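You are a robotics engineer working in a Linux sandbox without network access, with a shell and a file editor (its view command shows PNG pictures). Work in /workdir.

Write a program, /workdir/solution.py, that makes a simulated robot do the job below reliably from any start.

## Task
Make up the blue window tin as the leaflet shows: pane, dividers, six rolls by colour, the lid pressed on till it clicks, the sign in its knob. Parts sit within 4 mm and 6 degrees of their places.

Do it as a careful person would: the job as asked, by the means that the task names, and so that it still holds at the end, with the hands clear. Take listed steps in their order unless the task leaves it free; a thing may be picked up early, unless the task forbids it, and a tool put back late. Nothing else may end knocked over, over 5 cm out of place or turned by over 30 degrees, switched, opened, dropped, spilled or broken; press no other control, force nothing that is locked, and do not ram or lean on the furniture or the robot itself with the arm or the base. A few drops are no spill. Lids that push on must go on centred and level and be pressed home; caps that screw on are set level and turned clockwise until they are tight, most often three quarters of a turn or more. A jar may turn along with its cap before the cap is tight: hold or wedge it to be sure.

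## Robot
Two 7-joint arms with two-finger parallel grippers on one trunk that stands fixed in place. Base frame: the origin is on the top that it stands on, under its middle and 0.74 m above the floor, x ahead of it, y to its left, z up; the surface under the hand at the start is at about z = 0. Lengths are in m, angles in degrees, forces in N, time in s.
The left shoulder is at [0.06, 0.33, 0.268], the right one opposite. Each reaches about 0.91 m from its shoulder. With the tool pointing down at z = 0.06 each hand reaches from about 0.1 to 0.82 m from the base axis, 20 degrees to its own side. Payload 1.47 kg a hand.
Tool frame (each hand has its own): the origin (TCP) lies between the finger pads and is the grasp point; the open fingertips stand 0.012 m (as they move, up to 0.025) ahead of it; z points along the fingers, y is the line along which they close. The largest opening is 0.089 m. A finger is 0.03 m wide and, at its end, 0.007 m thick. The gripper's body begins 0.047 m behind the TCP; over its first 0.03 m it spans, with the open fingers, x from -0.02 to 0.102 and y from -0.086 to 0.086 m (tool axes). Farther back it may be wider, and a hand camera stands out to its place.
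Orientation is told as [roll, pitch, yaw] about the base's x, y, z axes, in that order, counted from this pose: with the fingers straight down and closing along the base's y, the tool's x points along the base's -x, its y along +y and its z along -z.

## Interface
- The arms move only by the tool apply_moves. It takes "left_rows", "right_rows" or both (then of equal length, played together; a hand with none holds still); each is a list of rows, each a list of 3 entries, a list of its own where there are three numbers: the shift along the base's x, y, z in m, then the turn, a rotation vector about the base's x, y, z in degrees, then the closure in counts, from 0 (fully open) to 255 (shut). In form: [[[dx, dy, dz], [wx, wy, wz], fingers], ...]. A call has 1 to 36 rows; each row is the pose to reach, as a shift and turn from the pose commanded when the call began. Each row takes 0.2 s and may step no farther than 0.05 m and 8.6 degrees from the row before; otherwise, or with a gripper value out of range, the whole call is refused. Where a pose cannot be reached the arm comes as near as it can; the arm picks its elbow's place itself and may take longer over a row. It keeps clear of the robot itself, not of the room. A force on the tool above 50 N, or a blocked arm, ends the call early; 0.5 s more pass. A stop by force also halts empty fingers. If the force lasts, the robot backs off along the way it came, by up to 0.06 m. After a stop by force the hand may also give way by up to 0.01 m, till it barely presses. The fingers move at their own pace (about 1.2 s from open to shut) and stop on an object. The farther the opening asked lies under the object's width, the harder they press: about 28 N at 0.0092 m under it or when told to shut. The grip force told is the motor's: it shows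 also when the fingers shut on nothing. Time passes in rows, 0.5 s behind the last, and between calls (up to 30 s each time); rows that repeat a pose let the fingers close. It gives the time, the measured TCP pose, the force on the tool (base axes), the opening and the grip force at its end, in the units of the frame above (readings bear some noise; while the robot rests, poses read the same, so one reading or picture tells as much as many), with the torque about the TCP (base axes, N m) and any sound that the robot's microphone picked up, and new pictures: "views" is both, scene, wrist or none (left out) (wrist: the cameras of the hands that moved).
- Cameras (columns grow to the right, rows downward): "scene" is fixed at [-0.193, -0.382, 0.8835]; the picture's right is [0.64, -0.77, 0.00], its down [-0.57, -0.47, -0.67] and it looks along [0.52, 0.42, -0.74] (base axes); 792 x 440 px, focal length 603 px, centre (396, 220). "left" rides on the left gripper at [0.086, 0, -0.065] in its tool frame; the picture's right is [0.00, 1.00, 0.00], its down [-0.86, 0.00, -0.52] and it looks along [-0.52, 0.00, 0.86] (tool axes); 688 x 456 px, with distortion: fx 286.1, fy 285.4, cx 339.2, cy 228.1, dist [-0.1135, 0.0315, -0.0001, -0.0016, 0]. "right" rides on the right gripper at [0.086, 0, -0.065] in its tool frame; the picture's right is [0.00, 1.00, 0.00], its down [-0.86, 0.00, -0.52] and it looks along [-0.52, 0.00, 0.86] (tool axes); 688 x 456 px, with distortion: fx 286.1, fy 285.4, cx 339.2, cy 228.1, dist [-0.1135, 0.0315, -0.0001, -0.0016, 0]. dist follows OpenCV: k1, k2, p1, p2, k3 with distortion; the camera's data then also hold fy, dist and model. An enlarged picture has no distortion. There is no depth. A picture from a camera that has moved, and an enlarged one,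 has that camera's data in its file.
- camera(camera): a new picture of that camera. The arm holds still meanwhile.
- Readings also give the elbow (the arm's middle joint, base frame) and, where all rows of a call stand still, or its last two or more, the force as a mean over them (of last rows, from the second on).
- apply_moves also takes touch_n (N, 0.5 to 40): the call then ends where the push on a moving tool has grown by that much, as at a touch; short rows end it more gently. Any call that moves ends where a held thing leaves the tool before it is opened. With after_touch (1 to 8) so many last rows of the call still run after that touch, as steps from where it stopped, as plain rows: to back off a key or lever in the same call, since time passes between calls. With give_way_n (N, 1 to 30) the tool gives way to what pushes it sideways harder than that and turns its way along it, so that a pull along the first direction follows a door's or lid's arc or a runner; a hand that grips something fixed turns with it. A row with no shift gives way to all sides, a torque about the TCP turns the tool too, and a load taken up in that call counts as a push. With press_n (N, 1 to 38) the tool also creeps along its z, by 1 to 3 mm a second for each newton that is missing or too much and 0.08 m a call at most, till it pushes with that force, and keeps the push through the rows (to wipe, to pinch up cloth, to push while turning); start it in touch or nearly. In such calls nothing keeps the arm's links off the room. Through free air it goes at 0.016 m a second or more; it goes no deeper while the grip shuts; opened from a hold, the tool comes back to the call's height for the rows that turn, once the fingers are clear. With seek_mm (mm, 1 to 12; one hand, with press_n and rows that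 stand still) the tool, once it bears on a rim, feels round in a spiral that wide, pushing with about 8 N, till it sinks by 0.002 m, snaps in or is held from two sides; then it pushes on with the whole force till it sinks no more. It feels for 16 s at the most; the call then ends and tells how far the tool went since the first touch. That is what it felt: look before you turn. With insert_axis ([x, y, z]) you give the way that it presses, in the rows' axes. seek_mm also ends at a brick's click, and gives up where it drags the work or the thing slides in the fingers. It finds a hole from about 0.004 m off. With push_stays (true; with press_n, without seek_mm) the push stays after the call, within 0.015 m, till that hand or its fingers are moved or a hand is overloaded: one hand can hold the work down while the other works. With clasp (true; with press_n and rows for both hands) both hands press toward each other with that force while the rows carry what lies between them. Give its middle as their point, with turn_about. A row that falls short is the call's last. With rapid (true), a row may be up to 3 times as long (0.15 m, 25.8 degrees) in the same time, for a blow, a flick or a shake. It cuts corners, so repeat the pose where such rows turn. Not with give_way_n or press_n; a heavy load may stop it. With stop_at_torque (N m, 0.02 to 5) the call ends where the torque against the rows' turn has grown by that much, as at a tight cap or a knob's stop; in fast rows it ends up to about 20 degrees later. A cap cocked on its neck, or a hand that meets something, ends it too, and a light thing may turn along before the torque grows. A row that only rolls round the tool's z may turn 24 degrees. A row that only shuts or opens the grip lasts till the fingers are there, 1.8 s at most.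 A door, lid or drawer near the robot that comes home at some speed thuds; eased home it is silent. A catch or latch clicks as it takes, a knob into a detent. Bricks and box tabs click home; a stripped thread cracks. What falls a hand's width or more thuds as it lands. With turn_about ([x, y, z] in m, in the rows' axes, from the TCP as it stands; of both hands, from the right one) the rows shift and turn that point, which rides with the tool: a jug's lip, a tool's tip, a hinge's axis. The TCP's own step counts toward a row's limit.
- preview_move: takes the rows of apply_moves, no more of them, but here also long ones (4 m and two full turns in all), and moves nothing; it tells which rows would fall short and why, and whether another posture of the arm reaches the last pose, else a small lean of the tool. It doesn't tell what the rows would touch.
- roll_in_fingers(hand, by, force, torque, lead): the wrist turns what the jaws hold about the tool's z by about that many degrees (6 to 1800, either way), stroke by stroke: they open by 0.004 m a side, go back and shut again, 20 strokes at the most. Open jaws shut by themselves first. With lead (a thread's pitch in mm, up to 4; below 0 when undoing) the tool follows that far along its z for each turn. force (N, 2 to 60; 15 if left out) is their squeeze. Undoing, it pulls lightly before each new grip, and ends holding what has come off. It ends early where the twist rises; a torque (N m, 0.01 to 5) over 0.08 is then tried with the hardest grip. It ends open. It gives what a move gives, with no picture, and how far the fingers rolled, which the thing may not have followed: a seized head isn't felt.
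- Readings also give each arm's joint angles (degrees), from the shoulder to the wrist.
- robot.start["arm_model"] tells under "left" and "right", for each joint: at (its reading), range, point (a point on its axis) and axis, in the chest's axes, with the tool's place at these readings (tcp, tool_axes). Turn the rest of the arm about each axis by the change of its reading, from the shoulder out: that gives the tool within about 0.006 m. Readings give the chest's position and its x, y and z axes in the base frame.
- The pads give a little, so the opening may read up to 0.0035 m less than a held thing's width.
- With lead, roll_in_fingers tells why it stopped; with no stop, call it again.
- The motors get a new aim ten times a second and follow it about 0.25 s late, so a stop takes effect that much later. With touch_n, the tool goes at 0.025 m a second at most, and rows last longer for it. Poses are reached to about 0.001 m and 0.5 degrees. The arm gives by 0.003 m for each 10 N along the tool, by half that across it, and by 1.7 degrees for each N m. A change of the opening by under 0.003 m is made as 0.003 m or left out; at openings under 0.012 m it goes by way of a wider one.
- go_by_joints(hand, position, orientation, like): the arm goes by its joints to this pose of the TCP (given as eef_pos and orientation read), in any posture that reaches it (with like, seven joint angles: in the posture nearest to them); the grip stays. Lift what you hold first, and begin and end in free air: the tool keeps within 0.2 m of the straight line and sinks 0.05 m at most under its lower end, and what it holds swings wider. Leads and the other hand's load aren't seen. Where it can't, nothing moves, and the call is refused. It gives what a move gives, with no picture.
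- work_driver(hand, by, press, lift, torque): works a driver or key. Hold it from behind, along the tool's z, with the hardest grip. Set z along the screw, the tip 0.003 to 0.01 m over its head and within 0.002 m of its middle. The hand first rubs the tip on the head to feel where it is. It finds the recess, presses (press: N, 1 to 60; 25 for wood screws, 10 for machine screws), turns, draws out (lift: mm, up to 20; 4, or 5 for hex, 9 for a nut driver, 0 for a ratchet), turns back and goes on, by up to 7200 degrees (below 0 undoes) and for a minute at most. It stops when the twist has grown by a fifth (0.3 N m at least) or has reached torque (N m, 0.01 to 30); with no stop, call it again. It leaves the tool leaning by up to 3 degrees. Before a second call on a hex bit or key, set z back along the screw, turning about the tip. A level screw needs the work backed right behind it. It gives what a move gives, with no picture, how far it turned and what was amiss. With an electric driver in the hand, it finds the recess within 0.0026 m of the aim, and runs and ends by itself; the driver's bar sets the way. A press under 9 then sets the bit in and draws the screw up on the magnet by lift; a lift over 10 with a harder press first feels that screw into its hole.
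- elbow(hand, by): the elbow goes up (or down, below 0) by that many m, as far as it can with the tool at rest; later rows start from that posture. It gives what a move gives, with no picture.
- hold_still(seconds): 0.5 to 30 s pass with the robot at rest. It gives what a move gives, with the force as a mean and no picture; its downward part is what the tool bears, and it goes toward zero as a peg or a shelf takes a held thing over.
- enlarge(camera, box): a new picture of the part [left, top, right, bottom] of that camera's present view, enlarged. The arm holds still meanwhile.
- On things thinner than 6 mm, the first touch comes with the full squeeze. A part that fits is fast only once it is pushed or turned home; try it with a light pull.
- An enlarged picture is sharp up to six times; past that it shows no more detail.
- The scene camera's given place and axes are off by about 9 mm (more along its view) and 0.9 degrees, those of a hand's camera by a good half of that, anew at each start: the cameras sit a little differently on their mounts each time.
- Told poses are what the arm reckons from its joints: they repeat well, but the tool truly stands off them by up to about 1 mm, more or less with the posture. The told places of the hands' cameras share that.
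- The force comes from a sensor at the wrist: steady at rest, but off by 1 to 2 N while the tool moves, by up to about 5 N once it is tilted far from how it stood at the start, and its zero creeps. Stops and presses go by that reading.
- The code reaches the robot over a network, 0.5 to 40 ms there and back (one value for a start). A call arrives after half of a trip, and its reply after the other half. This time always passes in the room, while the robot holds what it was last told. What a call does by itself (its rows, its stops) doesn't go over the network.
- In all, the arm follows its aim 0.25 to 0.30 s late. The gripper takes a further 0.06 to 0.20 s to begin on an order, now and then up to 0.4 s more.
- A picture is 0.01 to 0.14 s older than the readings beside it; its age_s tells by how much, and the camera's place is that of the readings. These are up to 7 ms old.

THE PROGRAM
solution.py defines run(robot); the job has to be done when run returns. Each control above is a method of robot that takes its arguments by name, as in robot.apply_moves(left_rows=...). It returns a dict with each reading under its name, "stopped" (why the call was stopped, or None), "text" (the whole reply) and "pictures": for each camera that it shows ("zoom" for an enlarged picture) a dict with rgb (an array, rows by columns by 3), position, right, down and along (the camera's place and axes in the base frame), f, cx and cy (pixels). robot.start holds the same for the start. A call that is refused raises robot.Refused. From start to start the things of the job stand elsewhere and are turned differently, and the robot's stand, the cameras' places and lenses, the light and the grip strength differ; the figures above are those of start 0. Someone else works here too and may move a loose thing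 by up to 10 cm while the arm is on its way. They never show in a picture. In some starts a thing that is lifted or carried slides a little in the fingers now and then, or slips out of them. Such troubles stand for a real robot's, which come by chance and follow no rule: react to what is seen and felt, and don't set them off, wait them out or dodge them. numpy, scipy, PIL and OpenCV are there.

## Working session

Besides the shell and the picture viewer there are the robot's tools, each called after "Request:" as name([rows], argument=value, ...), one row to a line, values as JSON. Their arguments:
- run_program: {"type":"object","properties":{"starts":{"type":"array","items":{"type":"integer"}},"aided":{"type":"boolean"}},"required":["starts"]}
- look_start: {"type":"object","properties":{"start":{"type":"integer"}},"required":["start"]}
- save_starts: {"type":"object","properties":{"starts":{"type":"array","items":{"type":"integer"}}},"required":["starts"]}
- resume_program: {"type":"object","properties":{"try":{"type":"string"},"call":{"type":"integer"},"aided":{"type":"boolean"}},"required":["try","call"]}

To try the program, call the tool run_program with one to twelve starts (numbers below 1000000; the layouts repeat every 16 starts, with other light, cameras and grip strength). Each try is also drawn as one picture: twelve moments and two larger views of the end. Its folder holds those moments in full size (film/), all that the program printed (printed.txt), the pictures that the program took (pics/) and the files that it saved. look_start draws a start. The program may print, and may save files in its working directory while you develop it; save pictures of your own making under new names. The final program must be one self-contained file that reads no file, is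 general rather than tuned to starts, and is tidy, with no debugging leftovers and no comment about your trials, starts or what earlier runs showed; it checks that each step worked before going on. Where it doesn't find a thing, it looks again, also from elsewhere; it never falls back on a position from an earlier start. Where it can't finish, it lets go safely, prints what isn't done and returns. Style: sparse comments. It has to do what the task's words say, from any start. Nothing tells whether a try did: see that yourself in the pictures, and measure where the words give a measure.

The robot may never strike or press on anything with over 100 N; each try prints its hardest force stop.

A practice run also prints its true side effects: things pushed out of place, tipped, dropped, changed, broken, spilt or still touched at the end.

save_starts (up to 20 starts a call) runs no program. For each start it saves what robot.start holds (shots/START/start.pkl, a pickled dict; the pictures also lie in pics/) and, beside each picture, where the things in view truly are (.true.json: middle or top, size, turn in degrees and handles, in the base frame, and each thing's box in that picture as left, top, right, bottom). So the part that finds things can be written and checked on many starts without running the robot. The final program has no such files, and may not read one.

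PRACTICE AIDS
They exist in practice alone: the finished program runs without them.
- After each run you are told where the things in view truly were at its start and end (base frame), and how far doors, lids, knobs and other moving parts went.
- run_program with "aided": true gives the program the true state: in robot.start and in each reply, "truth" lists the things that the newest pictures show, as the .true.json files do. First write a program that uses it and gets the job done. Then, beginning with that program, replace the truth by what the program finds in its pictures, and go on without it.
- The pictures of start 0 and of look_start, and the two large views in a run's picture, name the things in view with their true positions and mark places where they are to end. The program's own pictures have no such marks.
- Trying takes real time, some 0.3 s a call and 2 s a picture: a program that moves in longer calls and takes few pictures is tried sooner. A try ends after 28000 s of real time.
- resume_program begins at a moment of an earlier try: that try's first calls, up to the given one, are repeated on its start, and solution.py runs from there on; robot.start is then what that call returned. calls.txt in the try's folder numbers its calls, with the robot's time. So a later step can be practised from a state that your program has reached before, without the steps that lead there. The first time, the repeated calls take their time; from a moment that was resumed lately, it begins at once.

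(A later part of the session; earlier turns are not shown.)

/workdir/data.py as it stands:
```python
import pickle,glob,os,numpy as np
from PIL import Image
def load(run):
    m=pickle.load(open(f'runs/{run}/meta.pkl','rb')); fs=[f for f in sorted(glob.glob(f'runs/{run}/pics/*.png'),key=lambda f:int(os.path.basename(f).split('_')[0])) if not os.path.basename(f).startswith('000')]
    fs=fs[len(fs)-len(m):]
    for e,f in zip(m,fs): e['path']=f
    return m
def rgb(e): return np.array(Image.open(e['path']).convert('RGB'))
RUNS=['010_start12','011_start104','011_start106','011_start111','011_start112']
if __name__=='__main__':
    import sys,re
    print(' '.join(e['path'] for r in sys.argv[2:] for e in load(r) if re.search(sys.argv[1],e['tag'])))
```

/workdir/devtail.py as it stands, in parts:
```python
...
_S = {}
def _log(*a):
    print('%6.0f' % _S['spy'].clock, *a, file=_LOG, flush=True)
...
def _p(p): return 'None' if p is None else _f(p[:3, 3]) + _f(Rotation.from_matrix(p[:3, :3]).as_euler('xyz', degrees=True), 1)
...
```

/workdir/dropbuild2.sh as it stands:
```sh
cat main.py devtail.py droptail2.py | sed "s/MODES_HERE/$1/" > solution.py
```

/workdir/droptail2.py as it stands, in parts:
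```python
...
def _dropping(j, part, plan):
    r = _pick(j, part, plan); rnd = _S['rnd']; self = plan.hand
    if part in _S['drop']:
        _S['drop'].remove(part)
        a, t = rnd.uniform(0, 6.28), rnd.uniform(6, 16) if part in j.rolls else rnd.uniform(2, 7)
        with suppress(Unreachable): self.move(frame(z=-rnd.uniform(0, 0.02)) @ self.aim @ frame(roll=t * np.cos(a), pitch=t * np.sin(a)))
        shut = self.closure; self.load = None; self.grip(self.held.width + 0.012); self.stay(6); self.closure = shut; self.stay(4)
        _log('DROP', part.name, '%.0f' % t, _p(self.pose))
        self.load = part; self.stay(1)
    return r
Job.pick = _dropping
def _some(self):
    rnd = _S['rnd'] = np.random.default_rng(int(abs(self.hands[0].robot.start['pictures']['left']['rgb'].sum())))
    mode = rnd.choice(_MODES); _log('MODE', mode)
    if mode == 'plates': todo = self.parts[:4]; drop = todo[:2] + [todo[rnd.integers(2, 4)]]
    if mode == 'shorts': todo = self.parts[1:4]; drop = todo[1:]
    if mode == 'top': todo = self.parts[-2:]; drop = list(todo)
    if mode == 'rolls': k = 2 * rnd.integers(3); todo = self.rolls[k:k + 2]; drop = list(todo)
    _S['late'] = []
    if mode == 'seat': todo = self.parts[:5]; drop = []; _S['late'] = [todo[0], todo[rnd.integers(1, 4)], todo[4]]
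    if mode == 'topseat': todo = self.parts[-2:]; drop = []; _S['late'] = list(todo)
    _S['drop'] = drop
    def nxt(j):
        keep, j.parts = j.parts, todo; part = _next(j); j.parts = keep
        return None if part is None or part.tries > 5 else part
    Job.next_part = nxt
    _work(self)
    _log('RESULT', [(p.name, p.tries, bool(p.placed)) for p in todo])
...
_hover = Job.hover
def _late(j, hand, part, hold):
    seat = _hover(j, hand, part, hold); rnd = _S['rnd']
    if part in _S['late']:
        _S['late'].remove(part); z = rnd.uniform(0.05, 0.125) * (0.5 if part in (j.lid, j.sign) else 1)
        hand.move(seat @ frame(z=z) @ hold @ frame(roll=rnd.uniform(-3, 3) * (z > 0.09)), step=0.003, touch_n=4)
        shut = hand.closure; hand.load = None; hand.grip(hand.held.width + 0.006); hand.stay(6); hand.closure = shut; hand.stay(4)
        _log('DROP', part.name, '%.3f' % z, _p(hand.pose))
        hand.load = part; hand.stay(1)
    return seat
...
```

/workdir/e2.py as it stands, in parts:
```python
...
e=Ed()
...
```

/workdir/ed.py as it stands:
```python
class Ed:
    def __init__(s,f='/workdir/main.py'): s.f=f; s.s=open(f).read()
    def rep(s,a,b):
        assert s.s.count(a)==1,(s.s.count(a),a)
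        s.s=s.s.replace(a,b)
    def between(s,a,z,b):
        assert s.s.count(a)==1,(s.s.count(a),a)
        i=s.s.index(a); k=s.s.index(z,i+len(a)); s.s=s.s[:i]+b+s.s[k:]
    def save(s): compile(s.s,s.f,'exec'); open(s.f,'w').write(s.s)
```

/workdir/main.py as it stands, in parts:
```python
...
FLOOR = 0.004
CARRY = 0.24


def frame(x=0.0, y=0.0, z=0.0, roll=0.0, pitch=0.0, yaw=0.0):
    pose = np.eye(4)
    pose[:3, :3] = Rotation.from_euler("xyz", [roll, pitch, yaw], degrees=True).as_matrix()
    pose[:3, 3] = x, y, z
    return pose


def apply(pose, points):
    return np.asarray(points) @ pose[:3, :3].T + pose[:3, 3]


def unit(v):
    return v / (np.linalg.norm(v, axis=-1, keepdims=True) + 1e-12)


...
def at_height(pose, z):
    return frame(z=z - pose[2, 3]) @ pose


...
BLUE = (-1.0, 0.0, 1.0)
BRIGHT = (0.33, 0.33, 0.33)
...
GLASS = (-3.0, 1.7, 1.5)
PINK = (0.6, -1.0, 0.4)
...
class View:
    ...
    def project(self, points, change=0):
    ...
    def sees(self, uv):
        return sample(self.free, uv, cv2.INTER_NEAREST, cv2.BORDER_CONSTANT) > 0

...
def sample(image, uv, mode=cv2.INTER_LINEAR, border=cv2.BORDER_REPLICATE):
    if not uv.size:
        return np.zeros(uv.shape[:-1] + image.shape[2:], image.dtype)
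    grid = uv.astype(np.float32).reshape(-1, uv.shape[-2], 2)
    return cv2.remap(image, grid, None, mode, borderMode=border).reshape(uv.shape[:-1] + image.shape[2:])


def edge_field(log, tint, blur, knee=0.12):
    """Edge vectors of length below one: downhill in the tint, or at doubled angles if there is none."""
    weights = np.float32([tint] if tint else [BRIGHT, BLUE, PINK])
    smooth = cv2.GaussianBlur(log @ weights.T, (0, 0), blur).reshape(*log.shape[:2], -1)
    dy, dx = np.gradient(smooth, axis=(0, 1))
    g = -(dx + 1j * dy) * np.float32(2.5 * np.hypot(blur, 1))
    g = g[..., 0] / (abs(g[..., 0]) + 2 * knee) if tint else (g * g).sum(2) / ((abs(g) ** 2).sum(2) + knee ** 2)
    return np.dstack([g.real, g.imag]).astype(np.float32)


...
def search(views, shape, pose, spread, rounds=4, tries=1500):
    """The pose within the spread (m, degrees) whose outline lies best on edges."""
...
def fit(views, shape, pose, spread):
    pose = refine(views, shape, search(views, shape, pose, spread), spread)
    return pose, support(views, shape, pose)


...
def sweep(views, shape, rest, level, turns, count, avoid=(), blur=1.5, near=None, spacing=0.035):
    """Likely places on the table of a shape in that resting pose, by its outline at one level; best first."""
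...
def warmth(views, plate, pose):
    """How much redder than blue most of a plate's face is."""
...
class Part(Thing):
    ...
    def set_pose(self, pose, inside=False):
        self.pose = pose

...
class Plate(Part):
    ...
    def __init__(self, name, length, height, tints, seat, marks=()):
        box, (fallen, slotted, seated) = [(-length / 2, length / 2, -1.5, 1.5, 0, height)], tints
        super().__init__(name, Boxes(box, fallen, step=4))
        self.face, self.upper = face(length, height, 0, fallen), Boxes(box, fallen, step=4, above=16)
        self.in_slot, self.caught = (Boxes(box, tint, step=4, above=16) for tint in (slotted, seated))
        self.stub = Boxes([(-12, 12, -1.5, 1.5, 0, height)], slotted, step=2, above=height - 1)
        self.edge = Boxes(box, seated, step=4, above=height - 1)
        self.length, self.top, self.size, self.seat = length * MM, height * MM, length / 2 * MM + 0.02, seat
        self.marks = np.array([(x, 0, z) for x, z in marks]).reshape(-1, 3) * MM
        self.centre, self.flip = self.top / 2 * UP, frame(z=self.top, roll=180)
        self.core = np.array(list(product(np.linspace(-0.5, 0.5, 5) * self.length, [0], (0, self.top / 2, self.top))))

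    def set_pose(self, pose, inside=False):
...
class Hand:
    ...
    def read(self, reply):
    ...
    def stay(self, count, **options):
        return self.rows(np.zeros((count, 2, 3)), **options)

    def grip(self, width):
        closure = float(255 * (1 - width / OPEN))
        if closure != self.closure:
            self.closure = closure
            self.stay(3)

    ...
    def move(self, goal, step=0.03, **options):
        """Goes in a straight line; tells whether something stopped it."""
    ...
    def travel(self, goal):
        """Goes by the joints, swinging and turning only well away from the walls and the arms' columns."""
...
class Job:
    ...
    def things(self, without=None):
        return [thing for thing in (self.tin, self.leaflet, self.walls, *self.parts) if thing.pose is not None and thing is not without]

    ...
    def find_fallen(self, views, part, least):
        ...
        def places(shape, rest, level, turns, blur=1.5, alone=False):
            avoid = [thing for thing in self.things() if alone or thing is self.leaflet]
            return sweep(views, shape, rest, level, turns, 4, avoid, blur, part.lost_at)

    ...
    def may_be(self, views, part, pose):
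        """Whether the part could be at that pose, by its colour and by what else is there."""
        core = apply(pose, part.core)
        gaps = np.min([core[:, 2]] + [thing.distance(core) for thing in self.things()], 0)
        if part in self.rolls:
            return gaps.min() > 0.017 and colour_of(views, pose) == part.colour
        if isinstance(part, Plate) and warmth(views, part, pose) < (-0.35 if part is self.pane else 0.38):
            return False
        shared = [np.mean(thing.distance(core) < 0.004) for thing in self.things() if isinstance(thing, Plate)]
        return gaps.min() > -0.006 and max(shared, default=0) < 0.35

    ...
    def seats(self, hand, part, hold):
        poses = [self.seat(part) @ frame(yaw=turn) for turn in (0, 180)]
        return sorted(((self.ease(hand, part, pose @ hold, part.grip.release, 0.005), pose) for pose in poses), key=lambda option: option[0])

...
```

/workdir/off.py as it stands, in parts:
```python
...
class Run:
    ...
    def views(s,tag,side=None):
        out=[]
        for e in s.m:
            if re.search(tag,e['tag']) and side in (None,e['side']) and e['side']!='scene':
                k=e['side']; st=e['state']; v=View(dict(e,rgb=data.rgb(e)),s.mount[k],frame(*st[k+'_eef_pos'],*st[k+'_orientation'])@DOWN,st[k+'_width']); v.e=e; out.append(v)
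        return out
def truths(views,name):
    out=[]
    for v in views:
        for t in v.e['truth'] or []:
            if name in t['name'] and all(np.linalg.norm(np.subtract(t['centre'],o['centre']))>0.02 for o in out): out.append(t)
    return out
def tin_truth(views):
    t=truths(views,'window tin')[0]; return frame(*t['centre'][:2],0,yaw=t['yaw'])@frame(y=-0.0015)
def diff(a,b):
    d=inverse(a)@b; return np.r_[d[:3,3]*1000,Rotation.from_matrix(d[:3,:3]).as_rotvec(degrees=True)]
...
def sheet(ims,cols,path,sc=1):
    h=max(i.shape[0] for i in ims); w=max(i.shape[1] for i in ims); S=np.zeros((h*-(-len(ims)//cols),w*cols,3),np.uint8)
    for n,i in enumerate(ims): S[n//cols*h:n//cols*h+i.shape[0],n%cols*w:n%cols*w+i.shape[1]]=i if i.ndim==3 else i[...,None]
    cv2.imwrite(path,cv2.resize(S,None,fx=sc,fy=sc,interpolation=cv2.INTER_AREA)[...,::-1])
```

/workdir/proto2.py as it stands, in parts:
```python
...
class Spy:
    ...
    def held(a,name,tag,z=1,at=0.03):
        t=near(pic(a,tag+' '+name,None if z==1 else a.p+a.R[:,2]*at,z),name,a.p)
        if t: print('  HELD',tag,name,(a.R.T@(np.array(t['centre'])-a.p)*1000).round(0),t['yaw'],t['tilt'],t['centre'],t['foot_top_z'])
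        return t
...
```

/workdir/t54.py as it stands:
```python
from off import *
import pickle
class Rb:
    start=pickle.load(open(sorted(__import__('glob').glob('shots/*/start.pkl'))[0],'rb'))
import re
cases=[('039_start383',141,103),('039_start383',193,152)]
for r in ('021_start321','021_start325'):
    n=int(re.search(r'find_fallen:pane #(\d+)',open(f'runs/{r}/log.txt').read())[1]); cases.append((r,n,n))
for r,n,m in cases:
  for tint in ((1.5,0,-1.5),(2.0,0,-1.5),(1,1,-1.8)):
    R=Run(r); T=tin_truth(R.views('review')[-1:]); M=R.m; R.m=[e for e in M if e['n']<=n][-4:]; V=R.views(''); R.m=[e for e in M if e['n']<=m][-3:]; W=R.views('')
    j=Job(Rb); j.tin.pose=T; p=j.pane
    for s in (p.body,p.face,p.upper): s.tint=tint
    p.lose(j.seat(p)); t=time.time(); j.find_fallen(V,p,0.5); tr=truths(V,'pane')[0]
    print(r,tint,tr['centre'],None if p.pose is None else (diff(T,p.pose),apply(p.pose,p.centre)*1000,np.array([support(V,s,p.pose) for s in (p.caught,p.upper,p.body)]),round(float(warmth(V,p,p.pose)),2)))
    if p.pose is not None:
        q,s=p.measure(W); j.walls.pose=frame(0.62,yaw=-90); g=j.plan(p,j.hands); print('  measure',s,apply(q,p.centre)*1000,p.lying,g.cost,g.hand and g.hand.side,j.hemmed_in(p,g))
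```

```bash
cd /workdir && sed -i 's/j.tin.pose=T; p=j.pane/j.tin.pose=T; j.rack.pose=frame(0.4,0.4); p=j.pane/' t54.py && python3 t54.py
```

```text
039_start383 (1.5, 0, -1.5) [0.229, 0.05, 0.051] (array([ 83.03,   8.75,  50.69,  92.93, -47.43, -89.25]), array([229.45,  48.9 ,  50.62]), array([0.92, 0.77, 0.82], dtype=float32), -0.28)
  measure 0.7991253 [228.55  50.46  50.66] True 5.087550998073681 right False
039_start383 (2.0, 0, -1.5) [0.229, 0.05, 0.051] (array([ 83.03,   8.76,  50.62,  92.95, -47.41, -89.27]), array([229.45,  48.89,  50.54]), array([0.91, 0.81, 0.85], dtype=float32), -0.28)
  measure 0.8100573 [228.56  50.31  50.68] True 5.110951354621541 right False
039_start383 (1, 1, -1.8) [0.229, 0.05, 0.051] (array([ 83.03,   8.75,  50.63,  92.93, -47.4 , -89.26]), array([229.45,  48.9 ,  50.57]), array([0.91, 0.79, 0.83], dtype=float32), -0.28)
  measure 0.7997389 [228.57  50.36  50.69] True 5.100363230147417 right False
039_start383 (1.5, 0, -1.5) [0.229, 0.05, 0.051] (array([ 83.1 ,   8.71,  50.69,  92.94, -47.4 , -89.28]), array([229.38,  48.93,  50.62]), array([0.93, 0.78, 0.82], dtype=float32), -0.28)
  measure 0.82783645 [228.7   49.34  50.54] True 5.1891376173533 right False
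039_start383 (2.0, 0, -1.5) [0.229, 0.05, 0.051] (array([ 83.09,   8.72,  50.63,  92.94, -47.38, -89.28]), array([229.39,  48.92,  50.57]), array([0.93, 0.82, 0.85], dtype=float32), -0.28)
  measure 0.8304932 [228.69  49.28  50.52] True 5.2060286068132795 right False
039_start383 (1, 1, -1.8) [0.229, 0.05, 0.051] (array([ 83.05,   9.17,  51.  ,  92.76, -47.36, -89.3 ]), array([229.5 ,  48.5 ,  51.03]), array([0.87, 0.8 , 0.84], dtype=float32), -0.28)
  measure 0.83033675 [228.71  49.3   50.56] True 5.2034446134065595 right False
021_start321 (1.5, 0, -1.5) [0.261, 0.007, 0.006] (array([  6.72,  34.7 ,   6.  ,  89.52, -12.54, -12.67]), array([260.99,   6.86,   5.89]), array([0.9 , 0.9 , 0.85], dtype=float32), -0.31)
  measure 0.88205636 [261.31   6.84   6.03] True 69.73732476177338 left True
021_start321 (2.0, 0, -1.5) [0.261, 0.007, 0.006] (array([  6.73,  34.68,   5.94,  89.54, -12.57, -12.71]), array([260.97,   6.85,   5.81]), array([0.91, 0.9 , 0.86], dtype=float32), -0.31)
  measure 0.886507 [261.33   6.84   5.89] True 69.83376359666902 left True
021_start321 (1, 1, -1.8) [0.261, 0.007, 0.006] (array([  6.69,  34.7 ,   5.94,  89.53, -12.57, -12.69]), array([260.94,   6.86,   5.83]), array([0.91, 0.89, 0.85], dtype=float32), -0.31)
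  measure 0.87934643 [261.31   6.85   5.95] True 69.7375128034689 left True
021_start325 (1.5, 0, -1.5) [0.353, 0.169, 0.042] None
021_start325 (2.0, 0, -1.5) [0.353, 0.169, 0.042] None
021_start325 (1, 1, -1.8) [0.353, 0.169, 0.042] None
```

```bash
cd /workdir && grep -m1 "find_fallen:pane" runs/021_start325/log.txt | cut -c1-100; python3 - <<'E'
from off import *
R=Run('021_start325'); n=int(re.search(r'find_fallen:pane #(\d+)',open(f'runs/021_start325/log.txt').read())[1]); R.m=[e for e in R.m if e['n']<=n][-4:]; V=R.views('')
print(truths(V,'pane')); sheet([v.picture['rgb'] for v in V],2,'v/a.png',.8)
E
```

```text
   214 find_fallen:pane #136 [0.52, 0.54, 0.5, 0.51, 0.36, 0.38] [222.2 178.7 6.1][0.6 -0.6 11.5] vs
[{'name': 'window pane', 'centre': [0.353, 0.169, 0.042], 'size': [0.17, 0.003, 0.084], 'yaw': 151.0, 'tilt': 0, 'foot_top_z': [0.0, 0.084]}]
```

View /workdir/v/a.png

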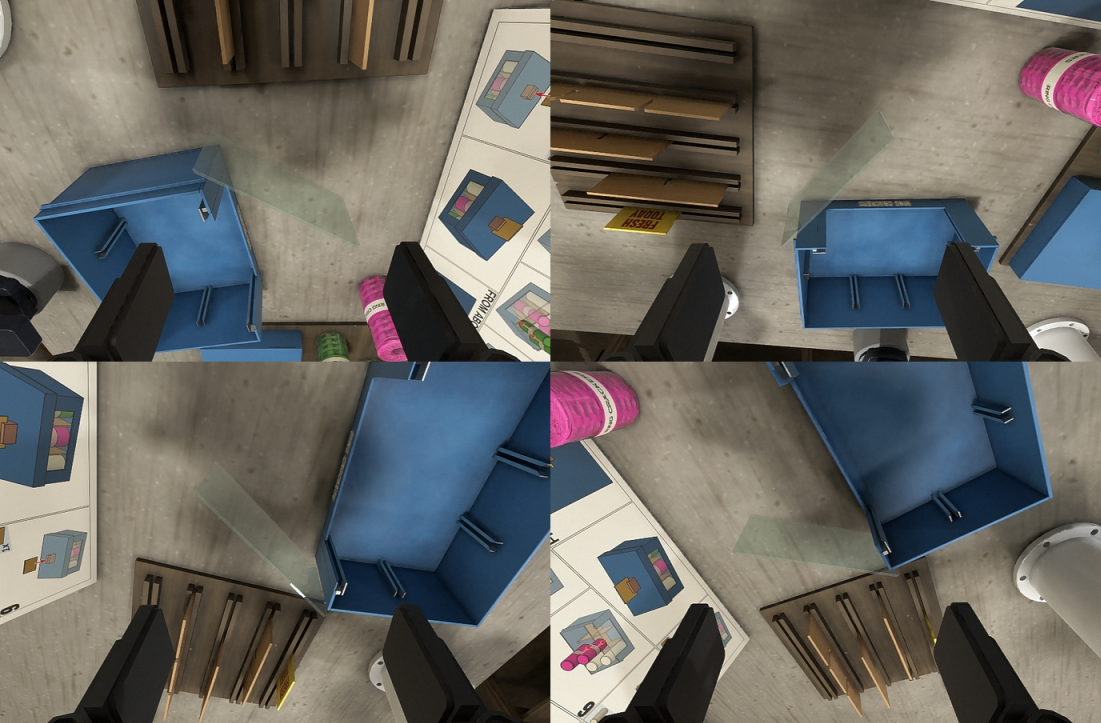

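```bash
cd /workdir && cat > e2.py <<'E'
from ed import Ed
e=Ed()
e.rep('''    weights = np.float32([tint] if tint else [BRIGHT, BLUE, PINK])
    smooth = cv2.GaussianBlur(log @ weights.T, (0, 0), blur).reshape(*log.shape[:2], -1)
''','''    tinted = log @ np.float32([tint] if tint else [BRIGHT, BLUE, PINK]).T
    if tint == GLASS:
        # The pane is bluer than the table, but less blue than the tin.
        tinted = -abs(tinted - FOLD)
    smooth = cv2.GaussianBlur(tinted, (0, 0), blur).reshape(*log.shape[:2], -1)
''')
e.rep('''CARRY = 0.24
''','''CARRY = 0.24
FOLD = 1.25
''')
e.rep("(-0.35 if part is self.pane","(-0.43 if part is self.pane")
e.save()
E
python3 e2.py; cat > t55.py <<'E'
from off import *
import main,glob
class Rb:
    start=pickle.load(open(sorted(glob.glob('shots/*/start.pkl'))[0],'rb'))
j=Job(Rb); p=j.pane
def vals(V,pose):
    pts=list(product(np.linspace(-0.4, 0.4, 8) * p.length, [0], np.linspace(0.3, 0.85, 4) * p.top)); o=[]
    for v in V:
        uv=v.project(apply(pose,pts)); o+=list(sample(v.log,uv)[v.sees(uv)]@GLASS)
    return np.percentile(o,[10,50,90])
for d in sorted(glob.glob('runs/03[4-9]*'))[::2]:
    R=Run(d[5:]); M=R.m; seen=set()
    for l in open(d+'/log.txt'):
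        m=re.search(r'(inspect):pane #(\d+) \w+ \[(.*?)\] \[(.*?)\]\[(.*?)\] vs truth \[(.*?)\] tilt (\d+)',l)
        if not m or np.linalg.norm(np.array(m[6].split(),float))>6 or (int(m[7])>10) in seen: continue
        seen.add(int(m[7])>10)
        pose=frame(*np.array(m[4].split(),float)/1000,*map(float,m[5].split())); R.m=[e for e in M if e['n']<=int(m[2])][-3:]; out=[]
        if any('path' not in e for e in R.m): continue
        for main.FOLD in (100,1.35,1.25,1.15):
            V=R.views(''); p.set_pose(pose); out.append(fit(V,p.shape,pose,p.spread)[1])
        print(d[5:],m[7],np.array(out),vals(V,pose))
E
python3 t55.py
```

```text
034_start356 0 [0.91 0.91 0.91 0.91] [0.53 0.61 0.71]
034_start356 96 [0.88 0.88 0.88 0.88] [0.88 0.92 0.96]
034_start358 0 [0.91 0.91 0.91 0.91] [0.52 0.65 0.72]
034_start358 50 [0.95 0.95 0.95 0.95] [0.54 0.77 0.85]
034_start360 0 [0.9 0.9 0.9 0.9] [0.32 0.49 0.63]
034_start360 78 [0.84 0.84 0.84 0.88] [0.77 0.82 0.86]
035_start356 0 [0.91 0.91 0.91 0.91] [0.53 0.62 0.71]
035_start356 105 [0.95 0.95 0.95 0.95] [0.85 0.9  0.94]
035_start360 0 [0.9 0.9 0.9 0.9] [0.36 0.49 0.64]
035_start360 78 [0.83 0.83 0.84 0.88] [0.78 0.82 0.87]
035_start365 0 [0.92 0.92 0.92 0.92] [0.34 0.5  0.75]
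035_start365 50 [0.96 0.96 0.96 0.96] [0.47 0.69 0.76]
035_start367 0 [0.91 0.91 0.91 0.91] [0.29 0.36 0.45]
035_start367 50 [0.96 0.96 0.96 0.96] [0.3  0.54 0.6 ]
036_start356 0 [0.9 0.9 0.9 0.9] [0.53 0.62 0.7 ]
036_start356 106 [0.95 0.95 0.95 0.95] [0.85 0.9  0.94]
036_start366 0 [0.82 0.82 0.82 0.82] [0.5  0.75 0.95]
036_start366 50 [0.96 0.96 0.96 0.96] [0.66 0.92 1.  ]
036_start369 0 [0.88 0.88 0.88 0.88] [0.46 0.58 0.67]
036_start369 50 [0.96 0.96 0.96 0.96] [0.49 0.75 0.83]
036_start371 0 [0.94 0.94 0.94 0.94] [0.36 0.47 0.6 ]
036_start371 50 [0.96 0.96 0.96 0.96] [0.38 0.61 0.7 ]
038_start374 0 [0.93 0.93 0.93 0.93] [0.51 0.62 0.7 ]
038_start376 0 [0.9 0.9 0.9 0.9] [0.4  0.58 0.69]
039_start382 0 [0.9 0.9 0.9 0.9] [0.32 0.48 0.69]
039_start384 0 [0.92 0.92 0.92 0.92] [0.36 0.58 0.76]
039_start386 0 [0.9 0.9 0.9 0.9] [0.63 0.71 0.82]
039_start388 0 [0.69 0.69 0.69 0.69] [0.45 0.54 0.62]
```

```bash
cd /workdir && cat > e2.py <<'E'
from ed import Ed
e=Ed()
e.rep("FOLD = 1.25\n","")
e.rep("tinted - FOLD","tinted - 1.3")
e.save()
E
python3 e2.py; python3 - <<'E'
s=open('t54.py').read()
s=s.replace("for tint in ((1.5,0,-1.5),(2.0,0,-1.5),(1,1,-1.8)):","for tint in (GLASS,):").replace("cases=[","cases=[('038_start377',158,117),('038_start377',214,171),")
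s=s.replace("for s in (p.body,p.face,p.upper): s.tint=tint","p.caught.tint=GLASS")
open('t54.py','w').write(s)
E
python3 t54.py
```

```text
038_start377 (-3.0, 1.7, 1.5) [0.282, -0.117, 0.102] (array([ -9.47, -71.83,  61.95,  -0.92,  17.72,   0.64]), array([ 281.39, -116.32,  101.95]), array([0.75, 0.75, 0.75], dtype=float32), -0.12)
  measure 0.7666908 [ 281.44 -115.21  102.79] False 0.8775836827623036 right False
038_start377 (-3.0, 1.7, 1.5) [0.282, -0.117, 0.102] (array([ -9.45, -70.89,  62.33,  -0.15,  17.71,   0.51]), array([ 281.05, -116.46,  102.34]), array([0.77, 0.77, 0.71], dtype=float32), -0.12)
  measure 0.83124274 [ 281.96 -115.97  102.48] False 0.8793535309031251 right False
039_start383 (-3.0, 1.7, 1.5) [0.229, 0.05, 0.051] (array([ 83.05,   8.75,  50.72,  92.94, -47.49, -89.24]), array([229.44,  48.88,  50.63]), array([0.89, 0.89, 0.92], dtype=float32), -0.28)
  measure 0.9054558 [228.53  50.46  50.74] True 5.077100747191019 right False
039_start383 (-3.0, 1.7, 1.5) [0.229, 0.05, 0.051] (array([ 83.1 ,   8.69,  50.71,  92.98, -47.43, -89.27]), array([229.37,  48.93,  50.61]), array([0.88, 0.88, 0.91], dtype=float32), -0.28)
  measure 0.93673867 [228.71  49.3   50.62] True 5.16851052879252 right False
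021_start321 (-3.0, 1.7, 1.5) [0.261, 0.007, 0.006] (array([  6.8 ,  34.65,   5.99,  89.5 , -12.48, -12.71]), array([261.08,   6.84,   5.9 ]), array([0.87, 0.87, 0.79], dtype=float32), -0.31)
  measure 0.78670067 [261.38   6.79   5.98] True 69.7999968401637 left True
021_start325 (-3.0, 1.7, 1.5) [0.353, 0.169, 0.042] (array([-126.89,  -79.04,    1.37,    7.26,   -6.68, -100.95]), array([338.13, -44.43,  42.89]), array([0.63, 0.63, 0.46], dtype=float32), 0.14)
  measure 0.14825523 [341.75 -46.95  40.6 ] False 5.988174006141515 left False
```

```bash
cd /workdir && cat > t56.py <<'E'
from off import *
import glob
class Rb:
    start=pickle.load(open(sorted(glob.glob('shots/*/start.pkl'))[0],'rb'))
R=Run('021_start325'); T=tin_truth(R.views('review')[-1:]); R.m=[e for e in R.m if e['n']<=136][-4:]; V=R.views('')
j=Job(Rb); j.tin.pose=T; p=j.pane; true=frame(0.353,0.169,0,yaw=151)
for s in (p.upper,p.body,p.edge): q,sc=fit(V,s,true,[.003,.003,.003,2,2,2]); print(sc,diff(true,q))
print(j.may_be(V,p,q),warmth(V,p,q))
for tint in (None,GLASS):
  p.edge.tint=tint
  for g in sweep(V,p.edge,frame(z=0.002),0.086,range(0,180,2),8,j.things(),1,frame(0.3,0.12)): print(tint,diff(true,g), fit(V,p.upper,g,[0.008, 0.008, 0.008, 12, 3, 3])[1])
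E
python3 t56.py; grep -m3 "DROP\|TROUBLE" runs/021_start325/log.txt
```

```text
0.7965198 [-0.27  1.67  0.27  1.33 -0.1   0.22]
0.7450338 [-0.16 -0.24  0.29  0.01 -0.14  0.22]
0.7709765 [ 0.86 -1.06 -1.33 -0.07 -1.46  0.86]
True 0.12885606288909912
None [  48.46   -2.86    2.     -0.     -0.   -145.  ] 0.2959873
None [ 15.81 -24.39   2.     0.     0.    27.  ] 0.29405046
None [-35.64 111.73   2.     0.     0.   -59.  ] 0.33578488
None [-12.65  76.45   2.     0.     0.   -51.  ] 0.30116507
None [-10.69  -1.35   2.     0.     0.     1.  ] 0.7964487
None [ 97.35 -78.67   2.     0.     0.   -59.  ] 0.44426656
None [ -66.72  211.12    2.     -0.     -0.   -151.  ] 0.60843533
None [ -17.13  -39.22    2.     -0.     -0.   -151.  ] 0.25166216
(-3.0, 1.7, 1.5) [-49.9  131.27   2.     0.     0.   -61.  ] 0.32908797
(-3.0, 1.7, 1.5) [ -2.47  58.09   2.     0.     0.   -51.  ] 0.3164356
(-3.0, 1.7, 1.5) [-32.16  93.08   2.     0.     0.   -49.  ] 0.34826723
(-3.0, 1.7, 1.5) [-3.98 -1.06  2.    0.    0.    1.  ] 0.7964832
(-3.0, 1.7, 1.5) [-35.41  43.26   2.     0.     0.   -49.  ] 0.25467095
(-3.0, 1.7, 1.5) [  50.2   -12.19    2.     -0.     -0.   -143.  ] 0.27425456
(-3.0, 1.7, 1.5) [ 21.69  26.88   2.     0.     0.   -51.  ] 0.31829092
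(-3.0, 1.7, 1.5) [-108.7   187.85    2.     -0.     -0.   -149.  ] 0.559832
   156 DROP pane 0.72 [346.6 173.1 239.8][180.0 -0.1 -29.4]
   156 TROUBLE #97 set_in:pane the pane is not in the fingers []
   256 TROUBLE #161 inspect:pane the pane is not where it was [0.52]
```

```bash
cd /workdir && cat > e2.py <<'E'
from ed import Ed
e=Ed()
e.rep("for tint in (slotted, seated))","for tint in (slotted, seated or fallen))")
e.rep("level, turns, 4, avoid, blur, part.lost_at)","level, turns, 10 if alone else 4, avoid, blur, part.lost_at)")
e.save()
s=open('droptail2.py').read()
s=s.replace("""    _S['drop'] = drop
""","""    _S['way'] = []
    if mode.startswith('way'):
        k = int(mode[3:]); drop = []; _S['way'] = [self.parts[k]]; todo = self.parts[:k + 1]
        if k == 0: todo = self.parts[:3]; _S['way'] = list(todo)
        if k == 4: todo = self.parts[:6]; _S['way'] = todo[3:]
    _S['drop'] = drop
""")
s=s.replace("""    seat = _hover(j, hand, part, hold); rnd = _S['rnd']
""","""    rnd = _S['rnd']
    if part in _S['way']:
        _S['way'].remove(part); goal = at_height(j.seats(hand, part, hold)[0][1] @ hold, CARRY); here = hand.pose
        back = unit((here - goal)[:3, 3]) * rnd.uniform(0.01, 0.1) + np.r_[rnd.uniform(-0.02, 0.02, 2), 0]; a = rnd.uniform(0, 6.28); t = rnd.uniform(3, 12)
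        if part is j.pane: back = 0.6 * (j.tin.pose - goal)[:3, 3] * [1, 1, 0] + 0.4 * back
        with suppress(Unreachable):
            hand.travel(frame(*back) @ goal @ frame(yaw=rnd.uniform(-30, 30)))
            hand.move(hand.aim @ frame(roll=t * np.cos(a), pitch=t * np.sin(a)))
        shut = hand.closure; hand.load = None; hand.grip(hand.held.width + 0.012); hand.stay(6); hand.closure = shut; hand.stay(4)
        _log('DROP', part.name, '%.0f' % t, _p(hand.pose))
        hand.load = part; hand.stay(1)
    seat = _hover(j, hand, part, hold)
""")
open('droptail2.py','w').write(s)
E
python3 e2.py; python3 t54.py | tail -2; cp main.py main_v14.py; sh dropbuild2.sh "['way0']"
```

```text
021_start325 (-3.0, 1.7, 1.5) [0.353, 0.169, 0.042] (array([  72.09, -133.18,    0.27,    1.25,    0.47,   50.22]), array([352.97, 168.26,  42.26]), array([0.8 , 0.8 , 0.62], dtype=float32), 0.13)
  measure 0.78681856 [352.95 167.83  42.19] False 0.9335858418524081 left False
```

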